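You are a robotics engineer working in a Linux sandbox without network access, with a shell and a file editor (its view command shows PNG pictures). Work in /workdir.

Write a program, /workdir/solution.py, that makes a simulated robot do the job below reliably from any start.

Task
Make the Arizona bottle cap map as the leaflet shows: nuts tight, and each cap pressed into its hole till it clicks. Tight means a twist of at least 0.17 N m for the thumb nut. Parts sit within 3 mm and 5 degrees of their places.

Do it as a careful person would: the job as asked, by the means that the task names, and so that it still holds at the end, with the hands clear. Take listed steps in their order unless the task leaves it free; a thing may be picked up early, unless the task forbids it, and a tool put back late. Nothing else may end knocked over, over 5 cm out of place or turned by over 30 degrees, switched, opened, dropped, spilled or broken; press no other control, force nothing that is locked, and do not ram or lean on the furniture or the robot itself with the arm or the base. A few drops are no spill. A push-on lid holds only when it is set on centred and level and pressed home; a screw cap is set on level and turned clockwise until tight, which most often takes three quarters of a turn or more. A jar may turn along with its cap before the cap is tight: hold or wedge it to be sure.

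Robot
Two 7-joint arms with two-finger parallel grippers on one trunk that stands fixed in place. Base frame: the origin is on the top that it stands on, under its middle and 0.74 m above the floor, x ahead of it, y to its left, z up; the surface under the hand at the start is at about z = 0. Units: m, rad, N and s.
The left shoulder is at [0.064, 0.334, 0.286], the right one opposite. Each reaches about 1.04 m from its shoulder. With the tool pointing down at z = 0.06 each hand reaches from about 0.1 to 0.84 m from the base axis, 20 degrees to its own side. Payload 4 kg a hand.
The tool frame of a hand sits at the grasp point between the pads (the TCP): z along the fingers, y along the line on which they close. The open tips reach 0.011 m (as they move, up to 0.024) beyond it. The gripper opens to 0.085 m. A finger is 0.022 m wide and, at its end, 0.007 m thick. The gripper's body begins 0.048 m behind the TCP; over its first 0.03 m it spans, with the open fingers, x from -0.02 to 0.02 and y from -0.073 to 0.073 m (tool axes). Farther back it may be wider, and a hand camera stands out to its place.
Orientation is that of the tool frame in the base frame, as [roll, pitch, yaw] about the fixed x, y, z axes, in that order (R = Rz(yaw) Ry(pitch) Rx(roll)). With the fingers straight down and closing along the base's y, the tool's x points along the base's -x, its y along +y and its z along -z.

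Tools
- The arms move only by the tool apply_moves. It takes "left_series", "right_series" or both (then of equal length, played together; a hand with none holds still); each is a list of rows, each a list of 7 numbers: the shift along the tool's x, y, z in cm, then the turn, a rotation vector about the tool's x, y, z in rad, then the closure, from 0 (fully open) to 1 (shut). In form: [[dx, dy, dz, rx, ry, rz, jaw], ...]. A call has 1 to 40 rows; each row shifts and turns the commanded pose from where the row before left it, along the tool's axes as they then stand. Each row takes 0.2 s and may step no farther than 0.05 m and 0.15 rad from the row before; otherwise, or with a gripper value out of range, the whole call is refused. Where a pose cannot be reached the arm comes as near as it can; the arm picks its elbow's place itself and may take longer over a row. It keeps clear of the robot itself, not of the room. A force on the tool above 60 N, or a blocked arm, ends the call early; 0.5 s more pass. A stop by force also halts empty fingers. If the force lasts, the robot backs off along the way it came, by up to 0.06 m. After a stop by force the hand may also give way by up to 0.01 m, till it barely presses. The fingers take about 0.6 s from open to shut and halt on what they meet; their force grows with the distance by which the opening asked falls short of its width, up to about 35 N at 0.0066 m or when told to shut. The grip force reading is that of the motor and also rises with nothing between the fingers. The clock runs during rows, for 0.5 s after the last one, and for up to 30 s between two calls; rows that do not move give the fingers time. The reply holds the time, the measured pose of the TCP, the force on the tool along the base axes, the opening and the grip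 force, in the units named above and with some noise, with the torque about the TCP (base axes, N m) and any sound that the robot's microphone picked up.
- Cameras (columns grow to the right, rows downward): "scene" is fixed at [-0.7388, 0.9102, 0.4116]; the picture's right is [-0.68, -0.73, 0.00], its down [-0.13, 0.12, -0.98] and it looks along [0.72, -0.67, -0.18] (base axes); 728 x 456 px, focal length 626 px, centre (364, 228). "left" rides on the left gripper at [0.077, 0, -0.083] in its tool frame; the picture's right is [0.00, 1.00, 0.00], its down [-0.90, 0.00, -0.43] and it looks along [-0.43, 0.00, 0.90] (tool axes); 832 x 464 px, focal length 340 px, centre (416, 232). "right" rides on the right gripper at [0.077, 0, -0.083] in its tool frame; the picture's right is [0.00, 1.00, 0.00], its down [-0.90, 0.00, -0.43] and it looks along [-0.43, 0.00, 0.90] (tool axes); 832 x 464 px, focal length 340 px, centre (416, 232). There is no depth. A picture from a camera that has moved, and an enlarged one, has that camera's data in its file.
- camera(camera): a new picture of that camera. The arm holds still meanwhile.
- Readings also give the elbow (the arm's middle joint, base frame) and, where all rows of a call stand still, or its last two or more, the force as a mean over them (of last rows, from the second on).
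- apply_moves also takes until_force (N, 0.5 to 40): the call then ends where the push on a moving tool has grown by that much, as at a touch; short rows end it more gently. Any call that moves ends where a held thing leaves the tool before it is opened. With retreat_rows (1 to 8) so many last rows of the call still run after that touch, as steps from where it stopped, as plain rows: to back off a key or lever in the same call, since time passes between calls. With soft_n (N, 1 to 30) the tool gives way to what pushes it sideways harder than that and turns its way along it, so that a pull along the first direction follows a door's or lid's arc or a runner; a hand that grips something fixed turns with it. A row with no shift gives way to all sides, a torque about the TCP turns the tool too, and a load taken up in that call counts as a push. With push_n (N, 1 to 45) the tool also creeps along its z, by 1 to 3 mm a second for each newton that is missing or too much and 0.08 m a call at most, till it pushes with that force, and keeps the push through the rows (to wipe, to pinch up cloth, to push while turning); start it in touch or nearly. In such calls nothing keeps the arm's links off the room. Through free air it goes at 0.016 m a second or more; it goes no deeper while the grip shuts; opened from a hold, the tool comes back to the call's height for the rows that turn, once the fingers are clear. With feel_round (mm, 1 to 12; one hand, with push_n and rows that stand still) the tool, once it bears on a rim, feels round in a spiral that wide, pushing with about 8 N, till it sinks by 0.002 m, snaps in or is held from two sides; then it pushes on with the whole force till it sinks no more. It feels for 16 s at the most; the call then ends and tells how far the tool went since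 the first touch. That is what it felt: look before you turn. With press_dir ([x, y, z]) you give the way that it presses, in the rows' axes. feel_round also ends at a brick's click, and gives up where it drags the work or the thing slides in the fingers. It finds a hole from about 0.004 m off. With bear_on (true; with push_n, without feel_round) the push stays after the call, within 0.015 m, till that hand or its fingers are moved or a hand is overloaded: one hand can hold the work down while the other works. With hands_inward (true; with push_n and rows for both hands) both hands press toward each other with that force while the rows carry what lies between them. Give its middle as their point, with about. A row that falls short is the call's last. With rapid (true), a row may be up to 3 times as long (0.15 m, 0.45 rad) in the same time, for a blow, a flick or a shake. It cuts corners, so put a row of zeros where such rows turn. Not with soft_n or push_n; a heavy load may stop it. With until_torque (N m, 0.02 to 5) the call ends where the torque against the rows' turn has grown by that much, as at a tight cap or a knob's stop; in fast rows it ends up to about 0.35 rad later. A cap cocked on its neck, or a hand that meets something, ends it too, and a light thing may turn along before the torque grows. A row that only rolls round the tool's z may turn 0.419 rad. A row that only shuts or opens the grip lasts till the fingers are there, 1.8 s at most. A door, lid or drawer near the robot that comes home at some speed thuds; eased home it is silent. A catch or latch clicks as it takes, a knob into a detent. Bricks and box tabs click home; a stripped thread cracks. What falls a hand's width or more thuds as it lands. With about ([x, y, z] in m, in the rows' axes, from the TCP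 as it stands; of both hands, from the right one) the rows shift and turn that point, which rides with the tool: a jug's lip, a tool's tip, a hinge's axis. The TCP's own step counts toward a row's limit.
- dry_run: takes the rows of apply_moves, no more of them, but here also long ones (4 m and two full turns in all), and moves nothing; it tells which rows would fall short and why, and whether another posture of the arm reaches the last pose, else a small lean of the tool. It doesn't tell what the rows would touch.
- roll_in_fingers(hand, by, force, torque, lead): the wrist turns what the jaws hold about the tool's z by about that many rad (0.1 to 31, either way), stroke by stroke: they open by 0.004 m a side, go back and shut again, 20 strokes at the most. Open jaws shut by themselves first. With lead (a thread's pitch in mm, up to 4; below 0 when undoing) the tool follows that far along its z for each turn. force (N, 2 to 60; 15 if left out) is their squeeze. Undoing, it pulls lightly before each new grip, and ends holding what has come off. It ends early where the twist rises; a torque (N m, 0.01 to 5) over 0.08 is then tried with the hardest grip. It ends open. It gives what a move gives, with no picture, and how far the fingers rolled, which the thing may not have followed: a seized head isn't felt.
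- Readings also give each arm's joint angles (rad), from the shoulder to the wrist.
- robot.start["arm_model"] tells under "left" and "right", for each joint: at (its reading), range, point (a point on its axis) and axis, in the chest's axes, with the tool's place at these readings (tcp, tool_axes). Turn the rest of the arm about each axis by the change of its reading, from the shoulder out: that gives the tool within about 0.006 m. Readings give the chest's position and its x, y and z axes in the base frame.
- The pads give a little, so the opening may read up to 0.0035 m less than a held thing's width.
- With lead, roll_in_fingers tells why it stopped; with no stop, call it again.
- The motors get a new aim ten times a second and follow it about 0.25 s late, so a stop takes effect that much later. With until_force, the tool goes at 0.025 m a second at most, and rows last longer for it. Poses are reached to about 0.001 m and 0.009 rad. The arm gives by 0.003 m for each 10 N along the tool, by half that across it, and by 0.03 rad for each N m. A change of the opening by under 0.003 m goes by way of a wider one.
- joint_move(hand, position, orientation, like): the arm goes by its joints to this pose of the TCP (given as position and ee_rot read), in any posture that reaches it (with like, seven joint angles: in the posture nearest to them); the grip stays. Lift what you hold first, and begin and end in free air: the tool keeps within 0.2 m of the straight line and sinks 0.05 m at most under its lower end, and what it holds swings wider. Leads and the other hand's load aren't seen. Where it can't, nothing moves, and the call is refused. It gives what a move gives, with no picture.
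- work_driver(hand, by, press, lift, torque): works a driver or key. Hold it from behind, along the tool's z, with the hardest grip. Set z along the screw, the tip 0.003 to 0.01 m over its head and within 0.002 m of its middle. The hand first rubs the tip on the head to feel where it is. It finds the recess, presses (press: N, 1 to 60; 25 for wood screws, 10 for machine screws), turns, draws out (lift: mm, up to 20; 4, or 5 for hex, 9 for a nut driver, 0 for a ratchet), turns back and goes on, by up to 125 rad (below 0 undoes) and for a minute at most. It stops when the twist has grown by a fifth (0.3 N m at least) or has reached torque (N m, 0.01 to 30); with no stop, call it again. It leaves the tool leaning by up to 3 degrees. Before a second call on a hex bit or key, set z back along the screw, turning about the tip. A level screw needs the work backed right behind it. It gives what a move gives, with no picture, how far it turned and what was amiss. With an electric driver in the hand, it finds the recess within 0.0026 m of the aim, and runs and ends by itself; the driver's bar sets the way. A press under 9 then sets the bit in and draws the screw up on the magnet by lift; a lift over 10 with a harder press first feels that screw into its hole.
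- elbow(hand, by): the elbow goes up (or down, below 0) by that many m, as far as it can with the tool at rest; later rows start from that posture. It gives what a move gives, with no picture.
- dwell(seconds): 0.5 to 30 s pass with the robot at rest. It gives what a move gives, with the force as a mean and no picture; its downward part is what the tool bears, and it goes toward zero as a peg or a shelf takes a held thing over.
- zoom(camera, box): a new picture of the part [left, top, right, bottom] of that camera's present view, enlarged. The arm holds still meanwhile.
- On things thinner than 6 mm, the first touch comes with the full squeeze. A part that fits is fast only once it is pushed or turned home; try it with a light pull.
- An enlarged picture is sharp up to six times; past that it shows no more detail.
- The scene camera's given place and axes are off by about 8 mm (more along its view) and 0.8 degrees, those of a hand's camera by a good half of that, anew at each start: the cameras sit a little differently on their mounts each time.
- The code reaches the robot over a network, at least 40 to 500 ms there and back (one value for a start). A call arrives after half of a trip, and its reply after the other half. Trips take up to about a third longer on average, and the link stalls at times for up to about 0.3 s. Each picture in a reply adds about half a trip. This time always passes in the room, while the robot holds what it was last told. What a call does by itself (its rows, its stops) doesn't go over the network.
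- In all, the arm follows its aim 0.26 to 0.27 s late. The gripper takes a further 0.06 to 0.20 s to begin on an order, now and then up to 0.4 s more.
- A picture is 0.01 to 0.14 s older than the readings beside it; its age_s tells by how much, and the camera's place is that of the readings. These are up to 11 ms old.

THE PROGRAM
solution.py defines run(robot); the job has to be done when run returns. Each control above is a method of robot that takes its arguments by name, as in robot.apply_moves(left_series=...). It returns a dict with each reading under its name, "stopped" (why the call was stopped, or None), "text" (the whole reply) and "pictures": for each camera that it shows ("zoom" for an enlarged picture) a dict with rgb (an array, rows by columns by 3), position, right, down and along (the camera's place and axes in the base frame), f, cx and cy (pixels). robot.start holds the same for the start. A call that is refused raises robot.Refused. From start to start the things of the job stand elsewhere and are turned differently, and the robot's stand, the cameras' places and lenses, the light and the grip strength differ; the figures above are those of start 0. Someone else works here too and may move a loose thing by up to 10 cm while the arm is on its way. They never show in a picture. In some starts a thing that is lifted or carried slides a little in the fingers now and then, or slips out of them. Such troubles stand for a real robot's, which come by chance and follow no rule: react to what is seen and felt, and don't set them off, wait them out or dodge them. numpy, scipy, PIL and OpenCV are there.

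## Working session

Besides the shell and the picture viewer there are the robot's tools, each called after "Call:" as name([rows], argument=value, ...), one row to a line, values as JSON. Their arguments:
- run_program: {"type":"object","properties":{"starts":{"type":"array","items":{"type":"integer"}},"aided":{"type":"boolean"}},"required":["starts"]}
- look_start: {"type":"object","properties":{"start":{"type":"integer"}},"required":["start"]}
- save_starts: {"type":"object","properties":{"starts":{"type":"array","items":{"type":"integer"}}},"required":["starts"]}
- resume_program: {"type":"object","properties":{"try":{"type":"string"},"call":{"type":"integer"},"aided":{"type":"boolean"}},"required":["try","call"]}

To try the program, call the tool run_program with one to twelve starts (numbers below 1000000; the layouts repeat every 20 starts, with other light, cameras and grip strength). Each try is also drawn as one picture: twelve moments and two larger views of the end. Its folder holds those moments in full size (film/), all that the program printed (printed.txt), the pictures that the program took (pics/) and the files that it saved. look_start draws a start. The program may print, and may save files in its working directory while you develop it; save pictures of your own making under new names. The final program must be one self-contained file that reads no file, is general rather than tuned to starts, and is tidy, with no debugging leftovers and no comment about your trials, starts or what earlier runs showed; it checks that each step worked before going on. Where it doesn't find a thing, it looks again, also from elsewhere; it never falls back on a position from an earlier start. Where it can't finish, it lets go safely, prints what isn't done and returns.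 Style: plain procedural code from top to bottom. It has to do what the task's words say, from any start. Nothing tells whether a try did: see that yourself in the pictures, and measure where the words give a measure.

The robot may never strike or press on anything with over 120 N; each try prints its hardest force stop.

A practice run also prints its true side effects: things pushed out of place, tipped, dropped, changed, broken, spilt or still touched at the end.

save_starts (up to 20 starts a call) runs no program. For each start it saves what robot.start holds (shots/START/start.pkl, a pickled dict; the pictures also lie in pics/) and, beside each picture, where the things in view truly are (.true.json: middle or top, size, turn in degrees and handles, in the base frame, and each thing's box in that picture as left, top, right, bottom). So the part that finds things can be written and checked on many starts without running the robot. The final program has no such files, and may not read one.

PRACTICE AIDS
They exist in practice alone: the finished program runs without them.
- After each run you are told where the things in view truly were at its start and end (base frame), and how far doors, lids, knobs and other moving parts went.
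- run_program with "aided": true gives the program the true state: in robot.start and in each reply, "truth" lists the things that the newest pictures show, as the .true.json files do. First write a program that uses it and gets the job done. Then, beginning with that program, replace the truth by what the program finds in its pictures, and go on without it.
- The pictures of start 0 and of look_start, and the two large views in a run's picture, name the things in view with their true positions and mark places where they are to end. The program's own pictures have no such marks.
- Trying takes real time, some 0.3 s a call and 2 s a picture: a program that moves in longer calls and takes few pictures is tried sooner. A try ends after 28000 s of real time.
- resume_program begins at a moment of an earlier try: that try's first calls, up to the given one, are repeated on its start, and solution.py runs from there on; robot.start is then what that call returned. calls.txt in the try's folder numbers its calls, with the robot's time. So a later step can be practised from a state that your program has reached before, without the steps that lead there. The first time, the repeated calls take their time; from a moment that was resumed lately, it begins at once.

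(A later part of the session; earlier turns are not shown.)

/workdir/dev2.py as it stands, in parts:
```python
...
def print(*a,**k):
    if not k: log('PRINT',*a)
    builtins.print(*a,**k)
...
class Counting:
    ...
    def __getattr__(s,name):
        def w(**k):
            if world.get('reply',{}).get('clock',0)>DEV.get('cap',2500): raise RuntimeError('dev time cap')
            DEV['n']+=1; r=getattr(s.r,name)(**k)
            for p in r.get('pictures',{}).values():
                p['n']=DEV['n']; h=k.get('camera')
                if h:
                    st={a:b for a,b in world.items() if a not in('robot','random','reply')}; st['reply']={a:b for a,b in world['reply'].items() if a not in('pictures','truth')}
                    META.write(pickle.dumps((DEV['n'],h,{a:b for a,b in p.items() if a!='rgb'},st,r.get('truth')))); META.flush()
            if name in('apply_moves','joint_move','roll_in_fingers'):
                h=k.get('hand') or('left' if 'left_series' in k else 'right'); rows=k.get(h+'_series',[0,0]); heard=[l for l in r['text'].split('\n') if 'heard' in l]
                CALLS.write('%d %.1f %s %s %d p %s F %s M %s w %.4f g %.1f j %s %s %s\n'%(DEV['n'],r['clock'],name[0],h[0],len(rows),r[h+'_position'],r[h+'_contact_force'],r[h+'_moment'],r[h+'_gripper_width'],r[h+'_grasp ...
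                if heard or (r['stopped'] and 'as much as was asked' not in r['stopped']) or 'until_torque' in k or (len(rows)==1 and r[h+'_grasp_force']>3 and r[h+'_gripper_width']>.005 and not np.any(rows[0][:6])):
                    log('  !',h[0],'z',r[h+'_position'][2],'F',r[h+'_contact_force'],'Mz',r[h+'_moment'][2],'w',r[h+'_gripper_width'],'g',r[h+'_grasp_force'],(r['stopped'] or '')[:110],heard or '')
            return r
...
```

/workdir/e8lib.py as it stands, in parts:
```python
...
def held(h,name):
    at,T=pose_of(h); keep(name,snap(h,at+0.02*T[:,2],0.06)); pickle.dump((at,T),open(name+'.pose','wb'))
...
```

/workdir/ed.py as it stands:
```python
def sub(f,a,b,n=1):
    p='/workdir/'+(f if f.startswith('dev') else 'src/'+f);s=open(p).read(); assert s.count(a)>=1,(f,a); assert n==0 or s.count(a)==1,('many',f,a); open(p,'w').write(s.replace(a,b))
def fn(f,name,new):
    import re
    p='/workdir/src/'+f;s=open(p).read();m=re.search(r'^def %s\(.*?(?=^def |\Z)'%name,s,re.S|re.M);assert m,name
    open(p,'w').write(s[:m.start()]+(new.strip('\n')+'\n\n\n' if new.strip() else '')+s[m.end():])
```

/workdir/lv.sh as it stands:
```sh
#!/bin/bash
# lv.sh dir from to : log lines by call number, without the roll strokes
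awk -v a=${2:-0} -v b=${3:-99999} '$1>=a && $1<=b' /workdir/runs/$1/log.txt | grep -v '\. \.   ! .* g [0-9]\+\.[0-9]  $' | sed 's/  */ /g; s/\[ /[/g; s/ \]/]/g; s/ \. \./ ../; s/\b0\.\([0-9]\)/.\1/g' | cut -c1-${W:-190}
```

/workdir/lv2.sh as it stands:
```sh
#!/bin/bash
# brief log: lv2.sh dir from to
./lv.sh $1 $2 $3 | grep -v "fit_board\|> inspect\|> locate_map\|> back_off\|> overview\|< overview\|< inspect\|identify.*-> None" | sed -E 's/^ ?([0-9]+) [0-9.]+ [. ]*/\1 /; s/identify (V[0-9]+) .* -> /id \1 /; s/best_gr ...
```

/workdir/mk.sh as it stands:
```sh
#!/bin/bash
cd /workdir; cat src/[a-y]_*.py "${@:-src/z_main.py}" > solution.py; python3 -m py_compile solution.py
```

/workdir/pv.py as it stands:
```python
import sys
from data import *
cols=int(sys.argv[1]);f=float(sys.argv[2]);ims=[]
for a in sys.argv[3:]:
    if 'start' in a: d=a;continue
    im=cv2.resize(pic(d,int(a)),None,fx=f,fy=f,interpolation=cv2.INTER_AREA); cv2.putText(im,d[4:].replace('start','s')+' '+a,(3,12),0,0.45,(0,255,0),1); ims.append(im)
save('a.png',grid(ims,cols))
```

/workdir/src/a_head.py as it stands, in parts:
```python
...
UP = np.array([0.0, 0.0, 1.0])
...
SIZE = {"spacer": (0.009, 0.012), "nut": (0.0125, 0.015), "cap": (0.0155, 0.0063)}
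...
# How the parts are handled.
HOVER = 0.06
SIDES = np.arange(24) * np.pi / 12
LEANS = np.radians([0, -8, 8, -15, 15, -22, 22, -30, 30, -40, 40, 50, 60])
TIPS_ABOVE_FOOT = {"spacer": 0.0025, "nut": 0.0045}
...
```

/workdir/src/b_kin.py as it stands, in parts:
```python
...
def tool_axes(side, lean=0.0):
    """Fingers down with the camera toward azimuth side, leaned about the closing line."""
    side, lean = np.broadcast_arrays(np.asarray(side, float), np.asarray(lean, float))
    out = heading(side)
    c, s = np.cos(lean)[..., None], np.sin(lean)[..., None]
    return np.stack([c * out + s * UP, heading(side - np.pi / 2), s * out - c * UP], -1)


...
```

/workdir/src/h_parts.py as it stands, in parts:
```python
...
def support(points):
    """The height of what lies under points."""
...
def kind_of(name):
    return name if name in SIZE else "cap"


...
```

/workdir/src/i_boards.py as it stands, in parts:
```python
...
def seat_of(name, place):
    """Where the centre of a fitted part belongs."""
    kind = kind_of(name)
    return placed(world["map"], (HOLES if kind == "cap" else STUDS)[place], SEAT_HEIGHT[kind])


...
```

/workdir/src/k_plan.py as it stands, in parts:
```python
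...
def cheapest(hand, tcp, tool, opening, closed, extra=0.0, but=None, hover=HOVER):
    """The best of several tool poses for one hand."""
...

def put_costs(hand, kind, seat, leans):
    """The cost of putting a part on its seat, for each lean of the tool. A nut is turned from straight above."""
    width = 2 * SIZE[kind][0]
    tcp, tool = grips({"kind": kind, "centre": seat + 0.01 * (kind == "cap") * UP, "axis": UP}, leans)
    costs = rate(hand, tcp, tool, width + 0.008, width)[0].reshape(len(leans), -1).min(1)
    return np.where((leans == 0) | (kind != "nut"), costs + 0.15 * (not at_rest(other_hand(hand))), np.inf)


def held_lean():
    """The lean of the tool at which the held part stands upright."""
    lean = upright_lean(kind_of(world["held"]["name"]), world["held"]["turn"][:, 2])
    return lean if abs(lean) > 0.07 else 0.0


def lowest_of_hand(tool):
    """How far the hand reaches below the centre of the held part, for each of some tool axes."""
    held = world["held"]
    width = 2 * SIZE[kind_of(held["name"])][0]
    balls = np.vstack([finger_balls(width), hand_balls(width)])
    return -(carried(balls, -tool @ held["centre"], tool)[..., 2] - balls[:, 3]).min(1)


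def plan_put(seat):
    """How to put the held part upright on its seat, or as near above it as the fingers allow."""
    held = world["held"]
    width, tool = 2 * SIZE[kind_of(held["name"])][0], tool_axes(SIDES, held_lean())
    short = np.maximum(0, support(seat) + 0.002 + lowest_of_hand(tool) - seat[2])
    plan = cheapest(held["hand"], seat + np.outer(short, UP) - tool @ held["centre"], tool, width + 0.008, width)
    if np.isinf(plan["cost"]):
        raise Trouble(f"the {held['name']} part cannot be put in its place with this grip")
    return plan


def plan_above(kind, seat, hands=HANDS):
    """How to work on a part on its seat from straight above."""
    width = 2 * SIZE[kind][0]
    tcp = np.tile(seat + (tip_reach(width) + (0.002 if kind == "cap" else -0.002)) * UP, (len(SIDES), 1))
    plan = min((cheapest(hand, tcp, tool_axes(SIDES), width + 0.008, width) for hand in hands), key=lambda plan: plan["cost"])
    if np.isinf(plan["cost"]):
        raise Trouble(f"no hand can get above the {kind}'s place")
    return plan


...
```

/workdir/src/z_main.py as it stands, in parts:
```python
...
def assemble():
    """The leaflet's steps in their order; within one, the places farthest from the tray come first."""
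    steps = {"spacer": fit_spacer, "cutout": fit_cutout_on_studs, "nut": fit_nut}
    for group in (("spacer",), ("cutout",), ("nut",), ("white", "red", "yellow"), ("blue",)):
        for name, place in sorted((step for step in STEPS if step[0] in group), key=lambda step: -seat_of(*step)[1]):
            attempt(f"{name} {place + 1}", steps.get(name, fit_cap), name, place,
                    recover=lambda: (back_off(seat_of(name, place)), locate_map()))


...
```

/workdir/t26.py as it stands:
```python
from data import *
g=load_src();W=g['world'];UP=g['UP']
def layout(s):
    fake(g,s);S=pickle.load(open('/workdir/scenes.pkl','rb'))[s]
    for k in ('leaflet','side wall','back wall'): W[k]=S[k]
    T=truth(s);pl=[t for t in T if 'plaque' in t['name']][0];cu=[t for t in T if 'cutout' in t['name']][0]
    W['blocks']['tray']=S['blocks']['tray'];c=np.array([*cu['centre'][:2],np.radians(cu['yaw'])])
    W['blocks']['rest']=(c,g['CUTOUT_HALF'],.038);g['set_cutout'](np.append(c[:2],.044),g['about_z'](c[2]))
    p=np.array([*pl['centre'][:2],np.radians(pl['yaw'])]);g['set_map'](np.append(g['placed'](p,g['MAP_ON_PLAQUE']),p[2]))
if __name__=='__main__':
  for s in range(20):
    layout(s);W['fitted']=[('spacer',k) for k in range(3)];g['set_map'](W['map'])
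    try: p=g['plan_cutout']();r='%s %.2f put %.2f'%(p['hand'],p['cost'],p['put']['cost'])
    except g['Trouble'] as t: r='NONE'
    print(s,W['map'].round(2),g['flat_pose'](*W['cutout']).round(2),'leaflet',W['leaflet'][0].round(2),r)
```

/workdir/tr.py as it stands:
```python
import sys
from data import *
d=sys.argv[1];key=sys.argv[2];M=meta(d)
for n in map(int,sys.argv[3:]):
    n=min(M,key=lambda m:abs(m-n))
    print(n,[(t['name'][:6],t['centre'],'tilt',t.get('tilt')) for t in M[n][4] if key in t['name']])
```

```bash
cd /workdir; ./lv2.sh 037_start1 530 560 | head -14;  echo; N=$(grep "> fit_cap" runs/037_start2/log.txt | head -1 | awk '{print $1}'); ./lv2.sh 037_start2 $N 2000 | grep -v "poise\|plan_put\|lower_to\|refit_held\|! [lr] z\|> draw" | awk '{k=$2" "$3; gsub(/V[0-9]+/,"",k); c[k]++} {print}' | cut -c1-110 | head -150
```

```text
530 id V530 red([.376 .1023 .0469][.24 .26 .94] .43) 

162 fit_cutout V162 [.3775 .0493 .038] z[0. 0. 1.] [.0040,.0020,.0010] -> [[.3769 .05 .0382],z[0. 0. 1.],.6980
162 > fit_cap red 5
162 grip plan(left .05 lean 0 side -30 [.4791 -.1312 .0384]) 
165 id V165 red([.4793 -.1309 .0212] .56) 
173 pick True 
173 INJECT drop red [.4317 -.0171 .1118]
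174 PRINT red 6: the red slipped out of the left hand
176 > fit_cap red 5
178 seen_on_seat V178 red 5 -> None 
179 id V179 red([.4407 -.0481 .0411] .61) 
179 grip plan(left 1.88 lean -23 side -45 [.4409 -.0482 .065] SKIRT) 
182 id V182 red([.4402 -.0476 .0411] .62) 
196 pick False 
196 grip plan(left 1.86 lean -23 side -60 [.4403 -.0478 .065] SKIRT) 
204 id V204 red([.4369 -.0593 .0289][-.04 -.63 .77] .32) 
206 id V206 red([.4395 -.0609 .0289][-.18 -.06 .98] .47) 
206 grip plan(left 2.35 lean 20 side -90 [.4399 -.0622 .0528] SKIRT) 
209 id V209 red([.4382 -.0632 .0289][.08 .36 .93] .52) 
209 grip plan(right inf lean 0 side 78 [.438 -.0644 .0463]) 
210 id V210 red([.4384 -.0631 .0289][.07 .36 .93] .54) 
210 grip plan(right inf lean 0 side 79 [.4382 -.0642 .0463]) 
211 id V211 red([.4386 -.0631 .0289][.02 .35 .94] .52) 
211 grip plan(right inf lean 0 side 87 [.4385 -.0642 .0463]) 
212 id V212 red([.4384 -.0631 .0289][.07 .36 .93] .54) 
212 grip plan(right inf lean 0 side 79 [.4382 -.0643 .0463]) 
213 id V213 red([.4384 -.0631 .0289][.07 .36 .93] .55) 
213 grip plan(right inf lean 0 side 79 [.4382 -.0643 .0463]) 
214 id V214 red([.4386 -.0631 .0289][.02 .36 .93] .51) 
214 grip plan(right inf lean 0 side 87 [.4385 -.0643 .0463]) 
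215 id V215 red([.4385 -.0631 .0289][.03 .36 .93] .55) 
215 grip plan(right inf lean 0 side 86 [.4384 -.0643 .0463]) 
216 id V216 red([.4384 -.0631 .0289][.06 .35 .93] .54) 
216 grip plan(right inf lean 0 side 80 [.4382 -.0643 .0463]) 
217 id V217 red([.4386 -.0631 .0289][.02 .36 .93] .53) 
217 grip plan(right inf lean 0 side 87 [.4385 -.0643 .0463]) 
218 id V218 red([.4386 -.0632 .0289][.02 .36 .93] .52) 
218 grip plan(right inf lean 0 side 87 [.4385 -.0643 .0463]) 
219 id V219 red([.4386 -.0631 .0289][.02 .35 .94] .55) 
219 grip plan(right inf lean 0 side 87 [.4385 -.0643 .0463]) 
220 id V220 red([.4386 -.0631 .0289][.02 .35 .93] .52) 
220 grip plan(right inf lean 0 side 86 [.4385 -.0642 .0463]) 
221 id V221 red([.4386 -.0631 .0289][.02 .35 .94] .51) 
221 grip plan(right inf lean 0 side 86 [.4385 -.0642 .0463]) 
221 PRINT red 6: no red part could be picked up
223 > fit_cap red 5
225 seen_on_seat V225 red 5 -> None 
299 grip plan(right .14 lean 0 side 30 [.4148 -.2553 .0384]) 
302 id V302 red([.4146 -.2552 .0212] .55) 
311 pick True 
328 seen_on_seat V328 red 5 -> cap([.387 .0892 .039] .64) 
334 touch right [.387 .0904 .0421] 18 -> .0406 
335 > fit_cap red 2
337 seen_on_seat V337 red 2 -> None 
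337 grip plan(right .15 lean 0 side 30 [.4146 -.3173 .0384]) 
340 id V340 red([.4147 -.3174 .0212] .54) 
350 pick True 
350 INJECT drop red [.4178 -.2506 .1037]
351 PRINT red 3: the red slipped out of the right hand
353 > fit_cap red 2
354 seen_on_seat V354 red 2 -> None 
356 id V356 red([.3907 -.2727 .0131] .61) 
359 id V359 red([.4336 -.0618 .0289][.58 -.1 .81] .52) 
359 grip plan(right inf lean 0 side -10 [.4318 -.0614 .0467]) 
360 id V360 red([.4417 -.0728 .0469][.52 .03 .85] .36) 
360 grip plan(right .23 lean 0 side 3 [.4401 -.0729 .0645]) 
433 grip plan(left .26 lean 0 side 180 [.3508 -.2553 .0384]) 
438 id V438 red([.3514 -.2553 .0212] .52) 
447 pick True 
447 INJECT drop red [.4184 .0216 .1191]
448 PRINT red 3: the red slipped out of the left hand
450 > fit_cap red 2
452 seen_on_seat V452 red 2 -> None 
456 id V456 red([.4077 -.0029 .0411] .55) 
528 grip plan(right 1.98 lean 23 side 180 [.4079 -.0029 .065] SKIRT) 
532 id V532 red([.4068 -.0036 .0411] .53) 
541 pick True 
549 INJECT offset [.0063 -.0094 0.]
550 PRINT red 3: the red slipped out of the right hand
553 > fit_cap red 2
555 seen_on_seat V555 red 2 -> cap([.4347 .0877 .039] .56) 
559 seen_on_seat V559 red 2 -> cap([.435 .0877 .039] .62) 
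563 touch right [.4346 .088 .0421] 18 -> .0412 
564 > fit_cap yellow 0
564 grip plan(right .03 lean 0 side 135 [.479 -.1934 .0384]) 
567 id V567 yellow([.4787 -.1934 .0212] .47) 
578 pick True 
578 INJECT drop yellow [.4765 -.0626 .1118]
579 PRINT yellow 1: the yellow slipped out of the right hand
581 > fit_cap yellow 0
583 seen_on_seat V583 yellow 0 -> None 
603 id V603 red([.4743 -.1016 .0077][.18 -.38 -.91] .31) 
655 grip plan(right .03 lean 0 side 90 [.4787 -.2554 .0384]) 
658 id V658 yellow([.4789 -.2554 .0212] .48) 
669 pick True 
669 INJECT drop yellow [.4775 -.1271 .1083]
670 PRINT yellow 1: the yellow slipped out of the right hand
672 > fit_cap yellow 0
673 seen_on_seat V673 yellow 0 -> None 
675 id V675 yellow([.4735 -.1023 .0031][-0. -0. -1.] .31) 
684 id V684 yellow([.4454 -.1871 .0131] .28) 
695 id V695 red([.4346 -.0642 .0289][.57 .01 .82] .49) 
749 grip plan(right .18 lean 0 side 45 [.4151 -.3792 .0384]) 
752 id V752 yellow([.4148 -.3795 .0212] .50) 
759 pick True 
768 seen_on_seat V768 yellow 0 -> cap([.4758 .0591 .039] .49) 
771 touch right [.4752 .0599 .0421] 18 -> .0410 
772 > fit_cap white 6
772 grip plan(right .15 lean 0 side 90 [.3511 -.1312 .0384]) 
775 id V775 white([.3507 -.1315 .0212] .57) 
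785 pick True 
795 seen_on_seat V795 white 6 -> cap([.3867 .0367 .039] .66) 
800 touch right [.3866 .0372 .0421] 18 -> .0415 
801 > fit_cap yellow 3
802 seen_on_seat V802 yellow 3 -> None 
1004 PRINT yellow 4: no free way for the right arm
1007 > fit_cap yellow 3
1008 seen_on_seat V1008 yellow 3 -> None 
1086 CRASH Traceback (most recent call last):
1086 END real 2871 cpu 152
```

```bash
cd /workdir && python3 tr.py 037_start2 red 210 359 | cut -c1-330; python3 tr.py 037_start2 yellow 603 675 684| cut -c1-300; python3 pv.py 3 0.55 037_start2 182 204 210 356 603 675 684 209 583
```

```text
210 [('red bo', [0.438, -0.061, 0.034], 'tilt', 47), ('red bo', [0.351, -0.255, 0.021], 'tilt', 0), ('red bo', [0.415, -0.255, 0.021], 'tilt', 0), ('red bo', [0.415, -0.317, 0.021], 'tilt', 0)]
359 [('red bo', [0.437, -0.062, 0.033], 'tilt', 47), ('red bo', [0.351, -0.255, 0.021], 'tilt', 0), ('red bo', [0.387, 0.09, 0.039], 'tilt', 0), ('red bo', [0.391, -0.272, 0.013], 'tilt', 0)]
603 [('yellow', [0.474, -0.1, 0.01], 'tilt', 141), ('yellow', [0.415, -0.379, 0.021], 'tilt', 0), ('yellow', [0.479, -0.255, 0.021], 'tilt', 0)]
675 [('yellow', [0.474, -0.1, 0.01], 'tilt', 141), ('yellow', [0.415, -0.379, 0.021], 'tilt', 0), ('yellow', [0.446, -0.188, 0.013], 'tilt', 180)]
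684 [('yellow', [0.474, -0.1, 0.01], 'tilt', 141), ('yellow', [0.415, -0.379, 0.021], 'tilt', 0), ('yellow', [0.446, -0.188, 0.013], 'tilt', 180)]
```

View /workdir/v/a.png

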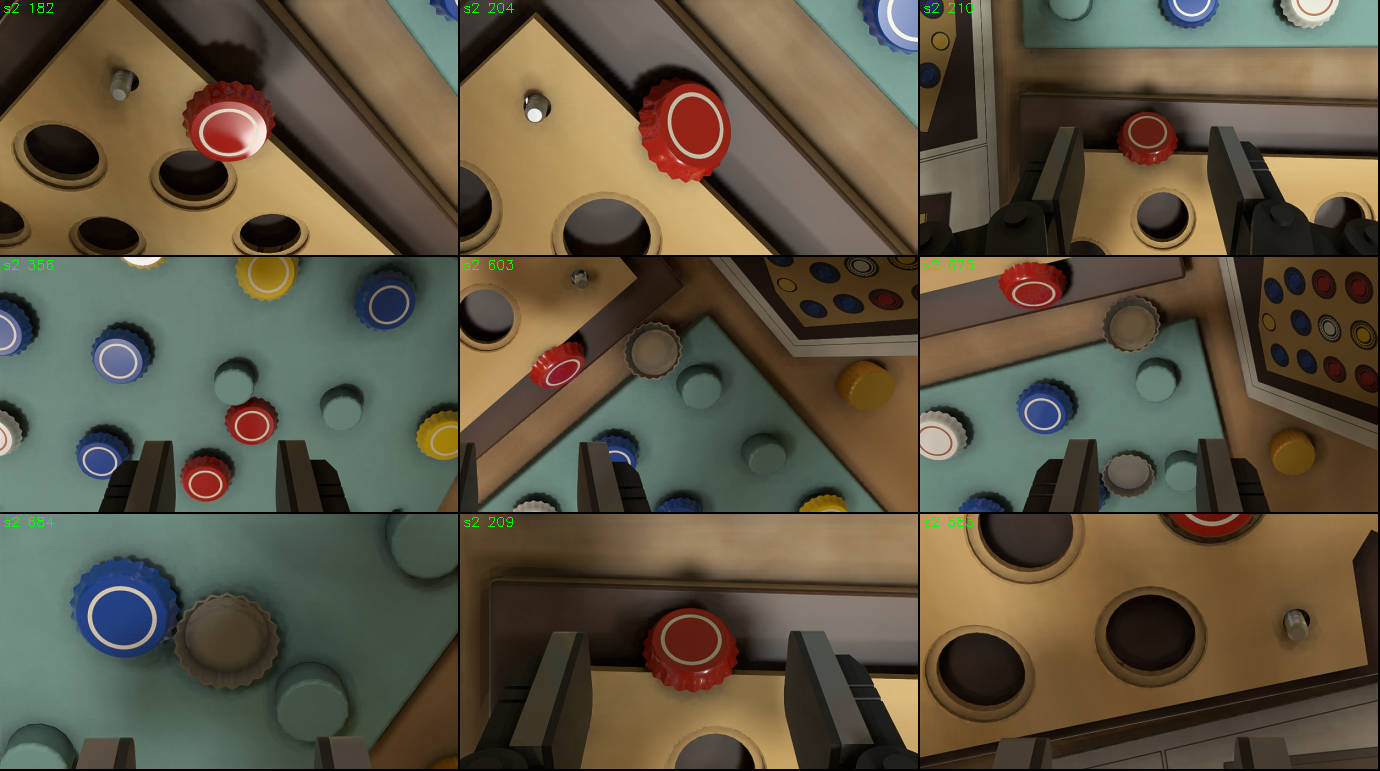

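```bash
cd /workdir && N=$(grep "> fit_nut" runs/037_start17/log.txt | head -1 | awk '{print $1}'); ./lv2.sh 037_start17 $N 2000 | grep -v "poise\|plan_put\|lower_to\|refit_held\|! [lr] z\|> draw\|find_stud" | cut -c1-120 | head -90; python3 tr.py 037_start17 nut 1100
```

```text
344 fit_cutout V344 [.3442 .0702 .038] z[0. 0. 1.] [.0040,.0020,.0010] -> [[.3444 .0698 .0382],z[-.002 .005 1.],.6708] 
344 > fit_nut nut 1
344 grip plan(right .41 lean 0 side 120 [.3593 -.4738 .0284]) 
348 id V348 nut([.3597 -.4735 .0075] .64) 
360 pick True 
360 plan_roll plan(right .10 lean 0 side -150 [.2326 .1381 .0674]) -> [[1.2146 .6291 0. 1.5866 .0001 .9258 1.8],3.6000] 
360 INJECT drop nut [.2333 .1346 .1272]
361 PRINT nut 2: the nut slipped out of the right hand
363 > fit_nut nut 1
364 seen_on_seat V364 nut 1 -> None 
365 id V365 nut([.2431 .101 .0455] .35) 
367 id V367 nut([.2402 .102 .0504][-.24 .44 .86] .33) 
380 id V380 nut([.3663 .1448 .0455] .31) 
382 id V382 nut([.3773 .1466 .0455] .37) 
386 id V386 nut([.2841 .1406 .0455] .38) 
388 id V388 nut([.2869 .1305 .0455] .29) 
389 id V389 nut([.295 .0834 .0455] .36) 
391 id V391 nut([.2955 .0732 .0455] .35) 
392 id V392 nut([.3688 .1348 .0504][.5 -.08 .87] .33) 
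394 id V394 nut([.3778 .1374 .0455] .34) 
397 id V397 nut([.2512 .0494 .0504][.27 .54 .8] .34) 
399 id V399 nut([.2565 .0448 .0504][.2 .46 .86] .34) 
424 id V424 nut([.4381 .1766 .0504][-.14 .98 .12] .28) 
452 id V452 nut([.5308 .2375 .0124][-1. -.01 0.] .36) 
457 grip plan(right .46 lean 0 side -30 [.2721 -.1254 .0384]) 
460 id V460 nut([.2715 -.1257 .0175] .65) 
470 pick True 
470 plan_roll plan(right .04 lean 0 side 30 [.232 .1379 .0674]) -> [[1.2156 .6285 0. 1.5877 .0001 .9253 1.8],3.6000] 
470 INJECT drop nut [.2334 .1288 .1265]
471 PRINT nut 2: the nut slipped out of the right hand
473 > fit_nut nut 1
475 seen_on_seat V475 nut 1 -> None 
476 id V476 nut([.2444 .0971 .0455] .33) 
481 id V481 nut([.2402 .0778 .0504][.26 -.41 .87] .35) 
483 id V483 nut([.2414 .076 .0455] .31) 
494 id V494 nut([.2143 .0746 .0504][-.99 -.14 0.] .39) 
499 id V499 nut([.2406 .0763 .0455] .32) 
501 id V501 nut([.2412 .0756 .0455] .37) 
503 id V503 nut([.2785 .128 .0504][.26 -.43 .86] .43) 
505 id V505 nut([.2877 .128 .0455] .33) 
506 id V506 nut([.3364 .0863 .0455] .43) 
508 id V508 nut([.3417 .0799 .0455] .37) 
509 id V509 nut([.3338 .129 .0455] .32) 
511 id V511 nut([.3277 .1363 .0505][.5 .05 .86] .36) 
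519 id V519 nut([.2515 .0517 .0455] .38) 
521 id V521 nut([.2552 .0472 .0504][.29 -.45 .84] .29) 
539 id V539 nut([.2419 .0751 .0455] .45) 
566 id V566 nut([.2177 .1468 .0504][-.14 .99 0.] .39) 
569 id V569 nut([.2014 .167 .0124][.99 .13 .04] .32) 
574 grip plan(right .01 lean 0 side 150 [.2419 .0751 .0664]) 
577 id V577 nut([.2411 .0776 .0504][-.13 -.37 .92] .29) 
578 id V578 nut([.2431 .076 .0455] .30) 
580 id V580 nut([.2421 .0751 .0455] .34) 
583 id V583 nut([.242 .0749 .0455] .35) 
585 id V585 nut([.2429 .076 .0455] .29) 
595 id V595 nut([.434 .0619 .0504][-.44 -.07 .89] .30) 
597 id V597 nut([.4242 .0631 .0504][-.57 .03 .82] .31) 
600 id V600 nut([.2997 .0795 .0455] .42) 
602 id V602 nut([.2887 .0827 .0504][.34 .44 .83] .30) 
608 id V608 nut([.2489 .0459 .0455] .35) 
610 id V610 nut([.2567 .0496 .0455] .34) 
611 id V611 nut([.2965 .0305 .0455] .40) 
613 id V613 nut([.303 .0256 .0455] .33) 
614 id V614 nut([.3384 .079 .0455] .43) 
616 id V616 nut([.3414 .0861 .0455] .35) 
638 id V638 nut([.2411 .0758 .0455] .33) 
640 id V640 nut([.2447 .0752 .0504][-.49 -.02 .87] .42) 
646 id V646 nut([.4658 .2325 .0124][0. 1. .01] .30) 
653 id V653 nut([.4212 .1752 .0504][-.14 .99 0.] .32) 
655 id V655 nut([.4222 .1614 .0455] .30) 
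676 id V676 nut([.5187 .2106 .0124][-1. -0. .01] .30) 
678 id V678 nut([.5187 .2188 .0124][-1. -0. .04] .33) 
680 grip plan(left .86 lean 0 side 0 [.2449 -.2726 .0284]) 
685 id V685 nut([.2445 -.2727 .0075] .63) 
693 pick True 
693 plan_roll plan(left .58 lean 0 side 90 [.2319 .1383 .0674]) -> [[.8344 .1982 0. 2.3537 0. .5897 -1.8],3.6000] 
696 > lower_on_stud [.2329 .1382 .0455] .1000 .0078
701 > screw_down left 3.6000
765 touch left [.2317 .1388 .053] 3 -> .0528 
766 > fit_nut nut 2
768 seen_on_seat V768 nut 2 -> None 
782 id V782 nut([.2416 .0771 .0504][-.07 -.28 .96] .54) 
797 id V797 nut([.5152 -.111 .0124][.99 -.05 .1] .28) 
815 id V815 nut([.5304 .2386 .0124][-1. .01 .01] .32) 
829 id V829 nut([.4985 -.3144 .0224][1. 0. .05] .33) 
850 id V850 nut([.3388 -.4122 .0124][0. -.99 .12] .30) 
859 id V859 nut([.4939 -.4122 .0124][-.01 -1. .08] .28) 
868 id V868 nut([.4442 -.0972 .0124][-0. -.99 .12] .42) 
883 id V883 nut([.3408 .0187 .0455] .36) 
885 id V885 nut([.347 .0273 .0504][.29 -.43 .85] .27) 
1100 [('thumb ', [0.232, 0.139, 0.045], 'tilt', 0), ('thumb ', [0.243, 0.097, 0.032], 'tilt', 85), ('thumb ', [0.242, 0.077, 0.048], 'tilt', 14)]
```

```bash
cd /workdir && python3 pv.py 3 0.55 037_start17 365 367 382 577 782 506
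```

```text
(no output)
```

View /workdir/v/a.png

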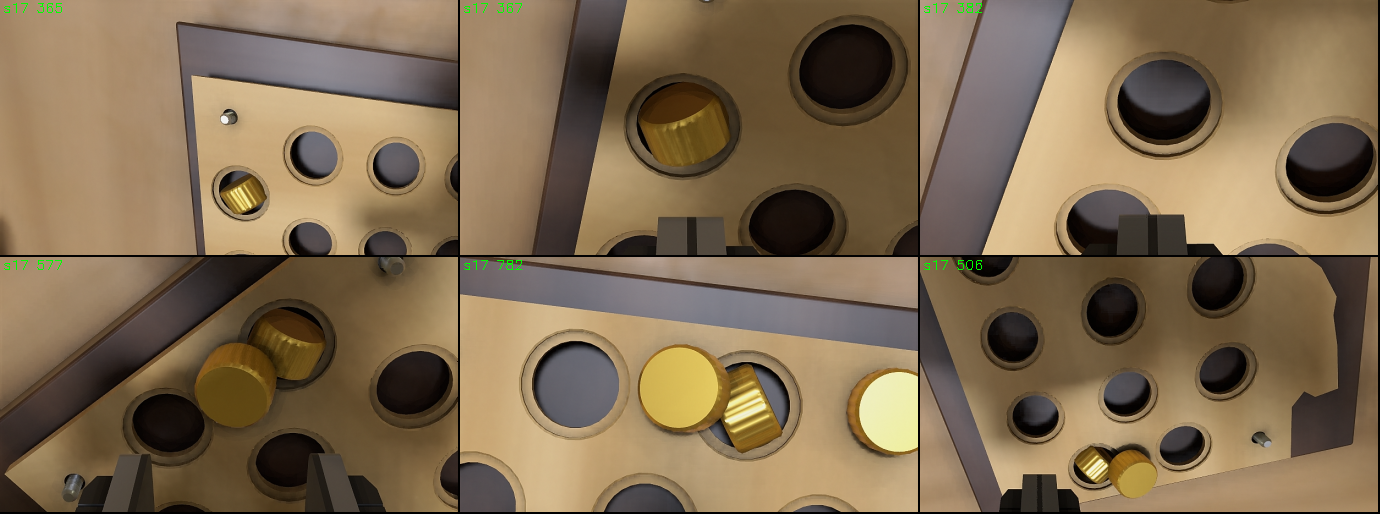

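```bash
cd /workdir && awk '$1>=543 && $1<=545' runs/026_start3/moves.txt | cut -c1-70; ./lv2.sh 026_start3 545 575 | head -8; for d in 026_start5 031_start5; do grep -B1 -m1 "left the tool" runs/$d/moves.txt | cut -c1-70;  N=$(grep -m1 "left the tool" runs/$d/moves.txt | awk '{print $1}'); ./lv2.sh $d $((N-1)) $((N+25)) | head -9; done; grep -c . runs/037_start3/moves.txt; grep -h "left the tool" runs/037_*/moves.txt | cut -c1-60 | head -20
```

```text
543 974.2 a l 4 p [0.4785, -0.1432, 0.0508] F [0.1, 0.2, -0.4] M [-0.0
544 975.5 a l 3 p [0.4787, -0.1435, 0.0994] F [0.8, -0.2, 0.2] M [0.0,
545 978.4 j l 2 p [0.4451, 0.1022, 0.1236] F [-1.0, 1.0, -0.5] M [0.02
545 ! l z .1236 F [-1.0, 1.0, -.5] w .0264 g .0 LEFT
545 PRINT yellow 1: the yellow slipped out of the left hand
547 > fit_cap yellow 0
574 id V574 yellow([.4206 .0612 .0411] .50) 
574 best_grip yellow [.4334 .1204 .039] -> plan(left .01 lean 0 side 105 [.4206 .0612 .0644]) 
151 302.9 j r 2 p [0.539, -0.201, 0.2527] F [0.0, 0.4, -0.6] M [-0.01,
152 305.2 j r 2 p [0.4685, -0.0509, 0.1929] F [-4.8, 6.3, -2.9] M [-0.
152 ! r z .1929 F [-4.8, 6.3, -2.9] w .0 g 17.6 LEFT
152 PRINT spacer 2: the spacer slipped out of the right hand
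158 > fit_spacer spacer 1
160 id V160 spacer([.495 -.083 .009][-1. .03 .03] .30) 
160 PRINT spacer 2: no hand can get at a spacer part
166 > fit_spacer spacer 1
166 PRINT spacer 2: no hand can get at a spacer part
172 > fit_spacer spacer 1
172 PRINT spacer 2: no hand can get at a spacer part
278 570.5 a l 1 p [0.4322, 0.169, 0.0666] F [0.5, -0.5, 0.0] M [-0.03,
279 571.7 a l 13 p [0.4324, 0.1704, 0.0655] F [0.8, -0.3, 0.3] M [-0.0
279 ! l z .0655 F [.8, -.3, .3] w .0244 g 4.5 LEFT
285 < screw_down -> False 
288 PRINT nut 1: the nut is not screwed down
290 > fit_nut nut 0
291 seen_on_seat V291 nut 0 -> nut([.4326 .17 .0455] .64) 
291 plan_roll plan(left .02 lean 0 side 105 [.4318 .1697 .0674]) -> [[.4047 .4595 0. 1.9137 .0001 .7686 -1.8],3.6000] 
297 > screw_down left 3.6000
205
194 374.4 a l 21 p [0.4398, -0.0473, 0.0679] F [0.7, 0.1, 0.
550 928.6 a r 1 p [0.4336, 0.0883, 0.0677] F [1.1, -0.9, -0.
```

```bash
cd /workdir && cat > /tmp/e.py <<'E'
from ed import *
sub('a_head.py','HOVER = 0.06\n','HOVER = 0.06\nSEAT_HOVER = {"spacer": 0.06, "nut": 0.045, "cap": 0.03}\n')
sub('k_plan.py','''    width, tool = 2 * SIZE[kind_of(held["name"])][0], tool_axes(SIDES, held_lean())
    short = np.maximum(0, support(seat) + 0.002 + lowest_of_hand(tool) - seat[2])
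    plan = cheapest(held["hand"], seat + np.outer(short, UP) - tool @ held["centre"], tool, width + 0.008, width)
''','''    kind = kind_of(held["name"])
    width, tool = 2 * SIZE[kind][0], tool_axes(SIDES, held_lean())
    short = np.maximum(0, support(seat) + 0.002 + lowest_of_hand(tool) - seat[2])
    tcp = seat + np.outer(short, UP) - tool @ held["centre"]
    plan = cheapest(held["hand"], tcp, tool, width + 0.008, width, hover=SEAT_HOVER[kind])
''')
sub('k_plan.py','''    plan = min((cheapest(hand, tcp, tool_axes(SIDES), width + 0.008, width) for hand in hands), key=lambda plan: plan["cost"])
''','''    plan = min((cheapest(hand, tcp, tool_axes(SIDES), width + 0.008, width, hover=SEAT_HOVER[kind]) for hand in hands),
               key=lambda plan: plan["cost"])
''')
sub('z_main.py','''    """The leaflet's steps in their order; within one, the places farthest from the tray come first."""''','''    """The leaflet's steps in their order. Within one, places near the tray come first, so that caps cross few open holes."""''')
sub('z_main.py','key=lambda step: -seat_of(*step)[1]','key=lambda step: seat_of(*step)[1]')
sub('dev2.py',"DEV.get('cap',2500)","DEV.get('cap',1900)")
E
PYTHONPATH=. python3 /tmp/e.py; cat > t29.py <<'E'
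from t26 import *
import time
for s in range(20):
    layout(s);bad=[];t=time.time();vias=0
    W['reply']=dict(W['reply']);worst=0
    for name,place in sorted(g['STEPS'],key=lambda st:(['spacer','cutout','nut'].index(st[0]) if st[0] in('spacer','cutout','nut') else 3+(st[0]=='blue'),g['seat_of'](*st)[1])):
        if name!='cutout':
            kind=g['kind_of'](name);seat=g['seat_of'](name,place)
            c={h:g['put_costs'](h,kind,seat,g['LEANS'][:1])[0] for h in g['HANDS']}
            try:
                p=g['plan_above'](kind,seat);worst=max(worst,p['cost'])
                if kind=='nut':
                    st=g['plan_roll'](p)[1]
                    if st<2.5: bad.append(('stroke',place,round(st,1)))
            except g['Trouble']: bad.append((name,place,'ABOVE'))
            if min(c.values())>1.2: bad.append((name,place,round(min(c.values()),1)))
        W['fitted'].append((name,place));g['set_map'](W['map'])
    print(s,round(worst,2),bad,end='; ')
E
python3 t29.py; ./mk.sh src/z_main.py dev2.py
```

```text
0 0.26 []; 1 0.36 []; 2 0.21 []; 3 0.21 []; 4 0.46 [('stroke', 2, 1.8)]; 5 0.28 []; 6 0.24 []; 7 0.22 []; 8 0.22 []; 9 0.23 []; 10 0.27 []; 11 0.21 []; 12 0.25 []; 13 0.22 []; 14 0.22 []; 15 0.21 []; 16 0.21 []; 17 0.21 []; 18 0.27 []; 19 0.22 []; 
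```

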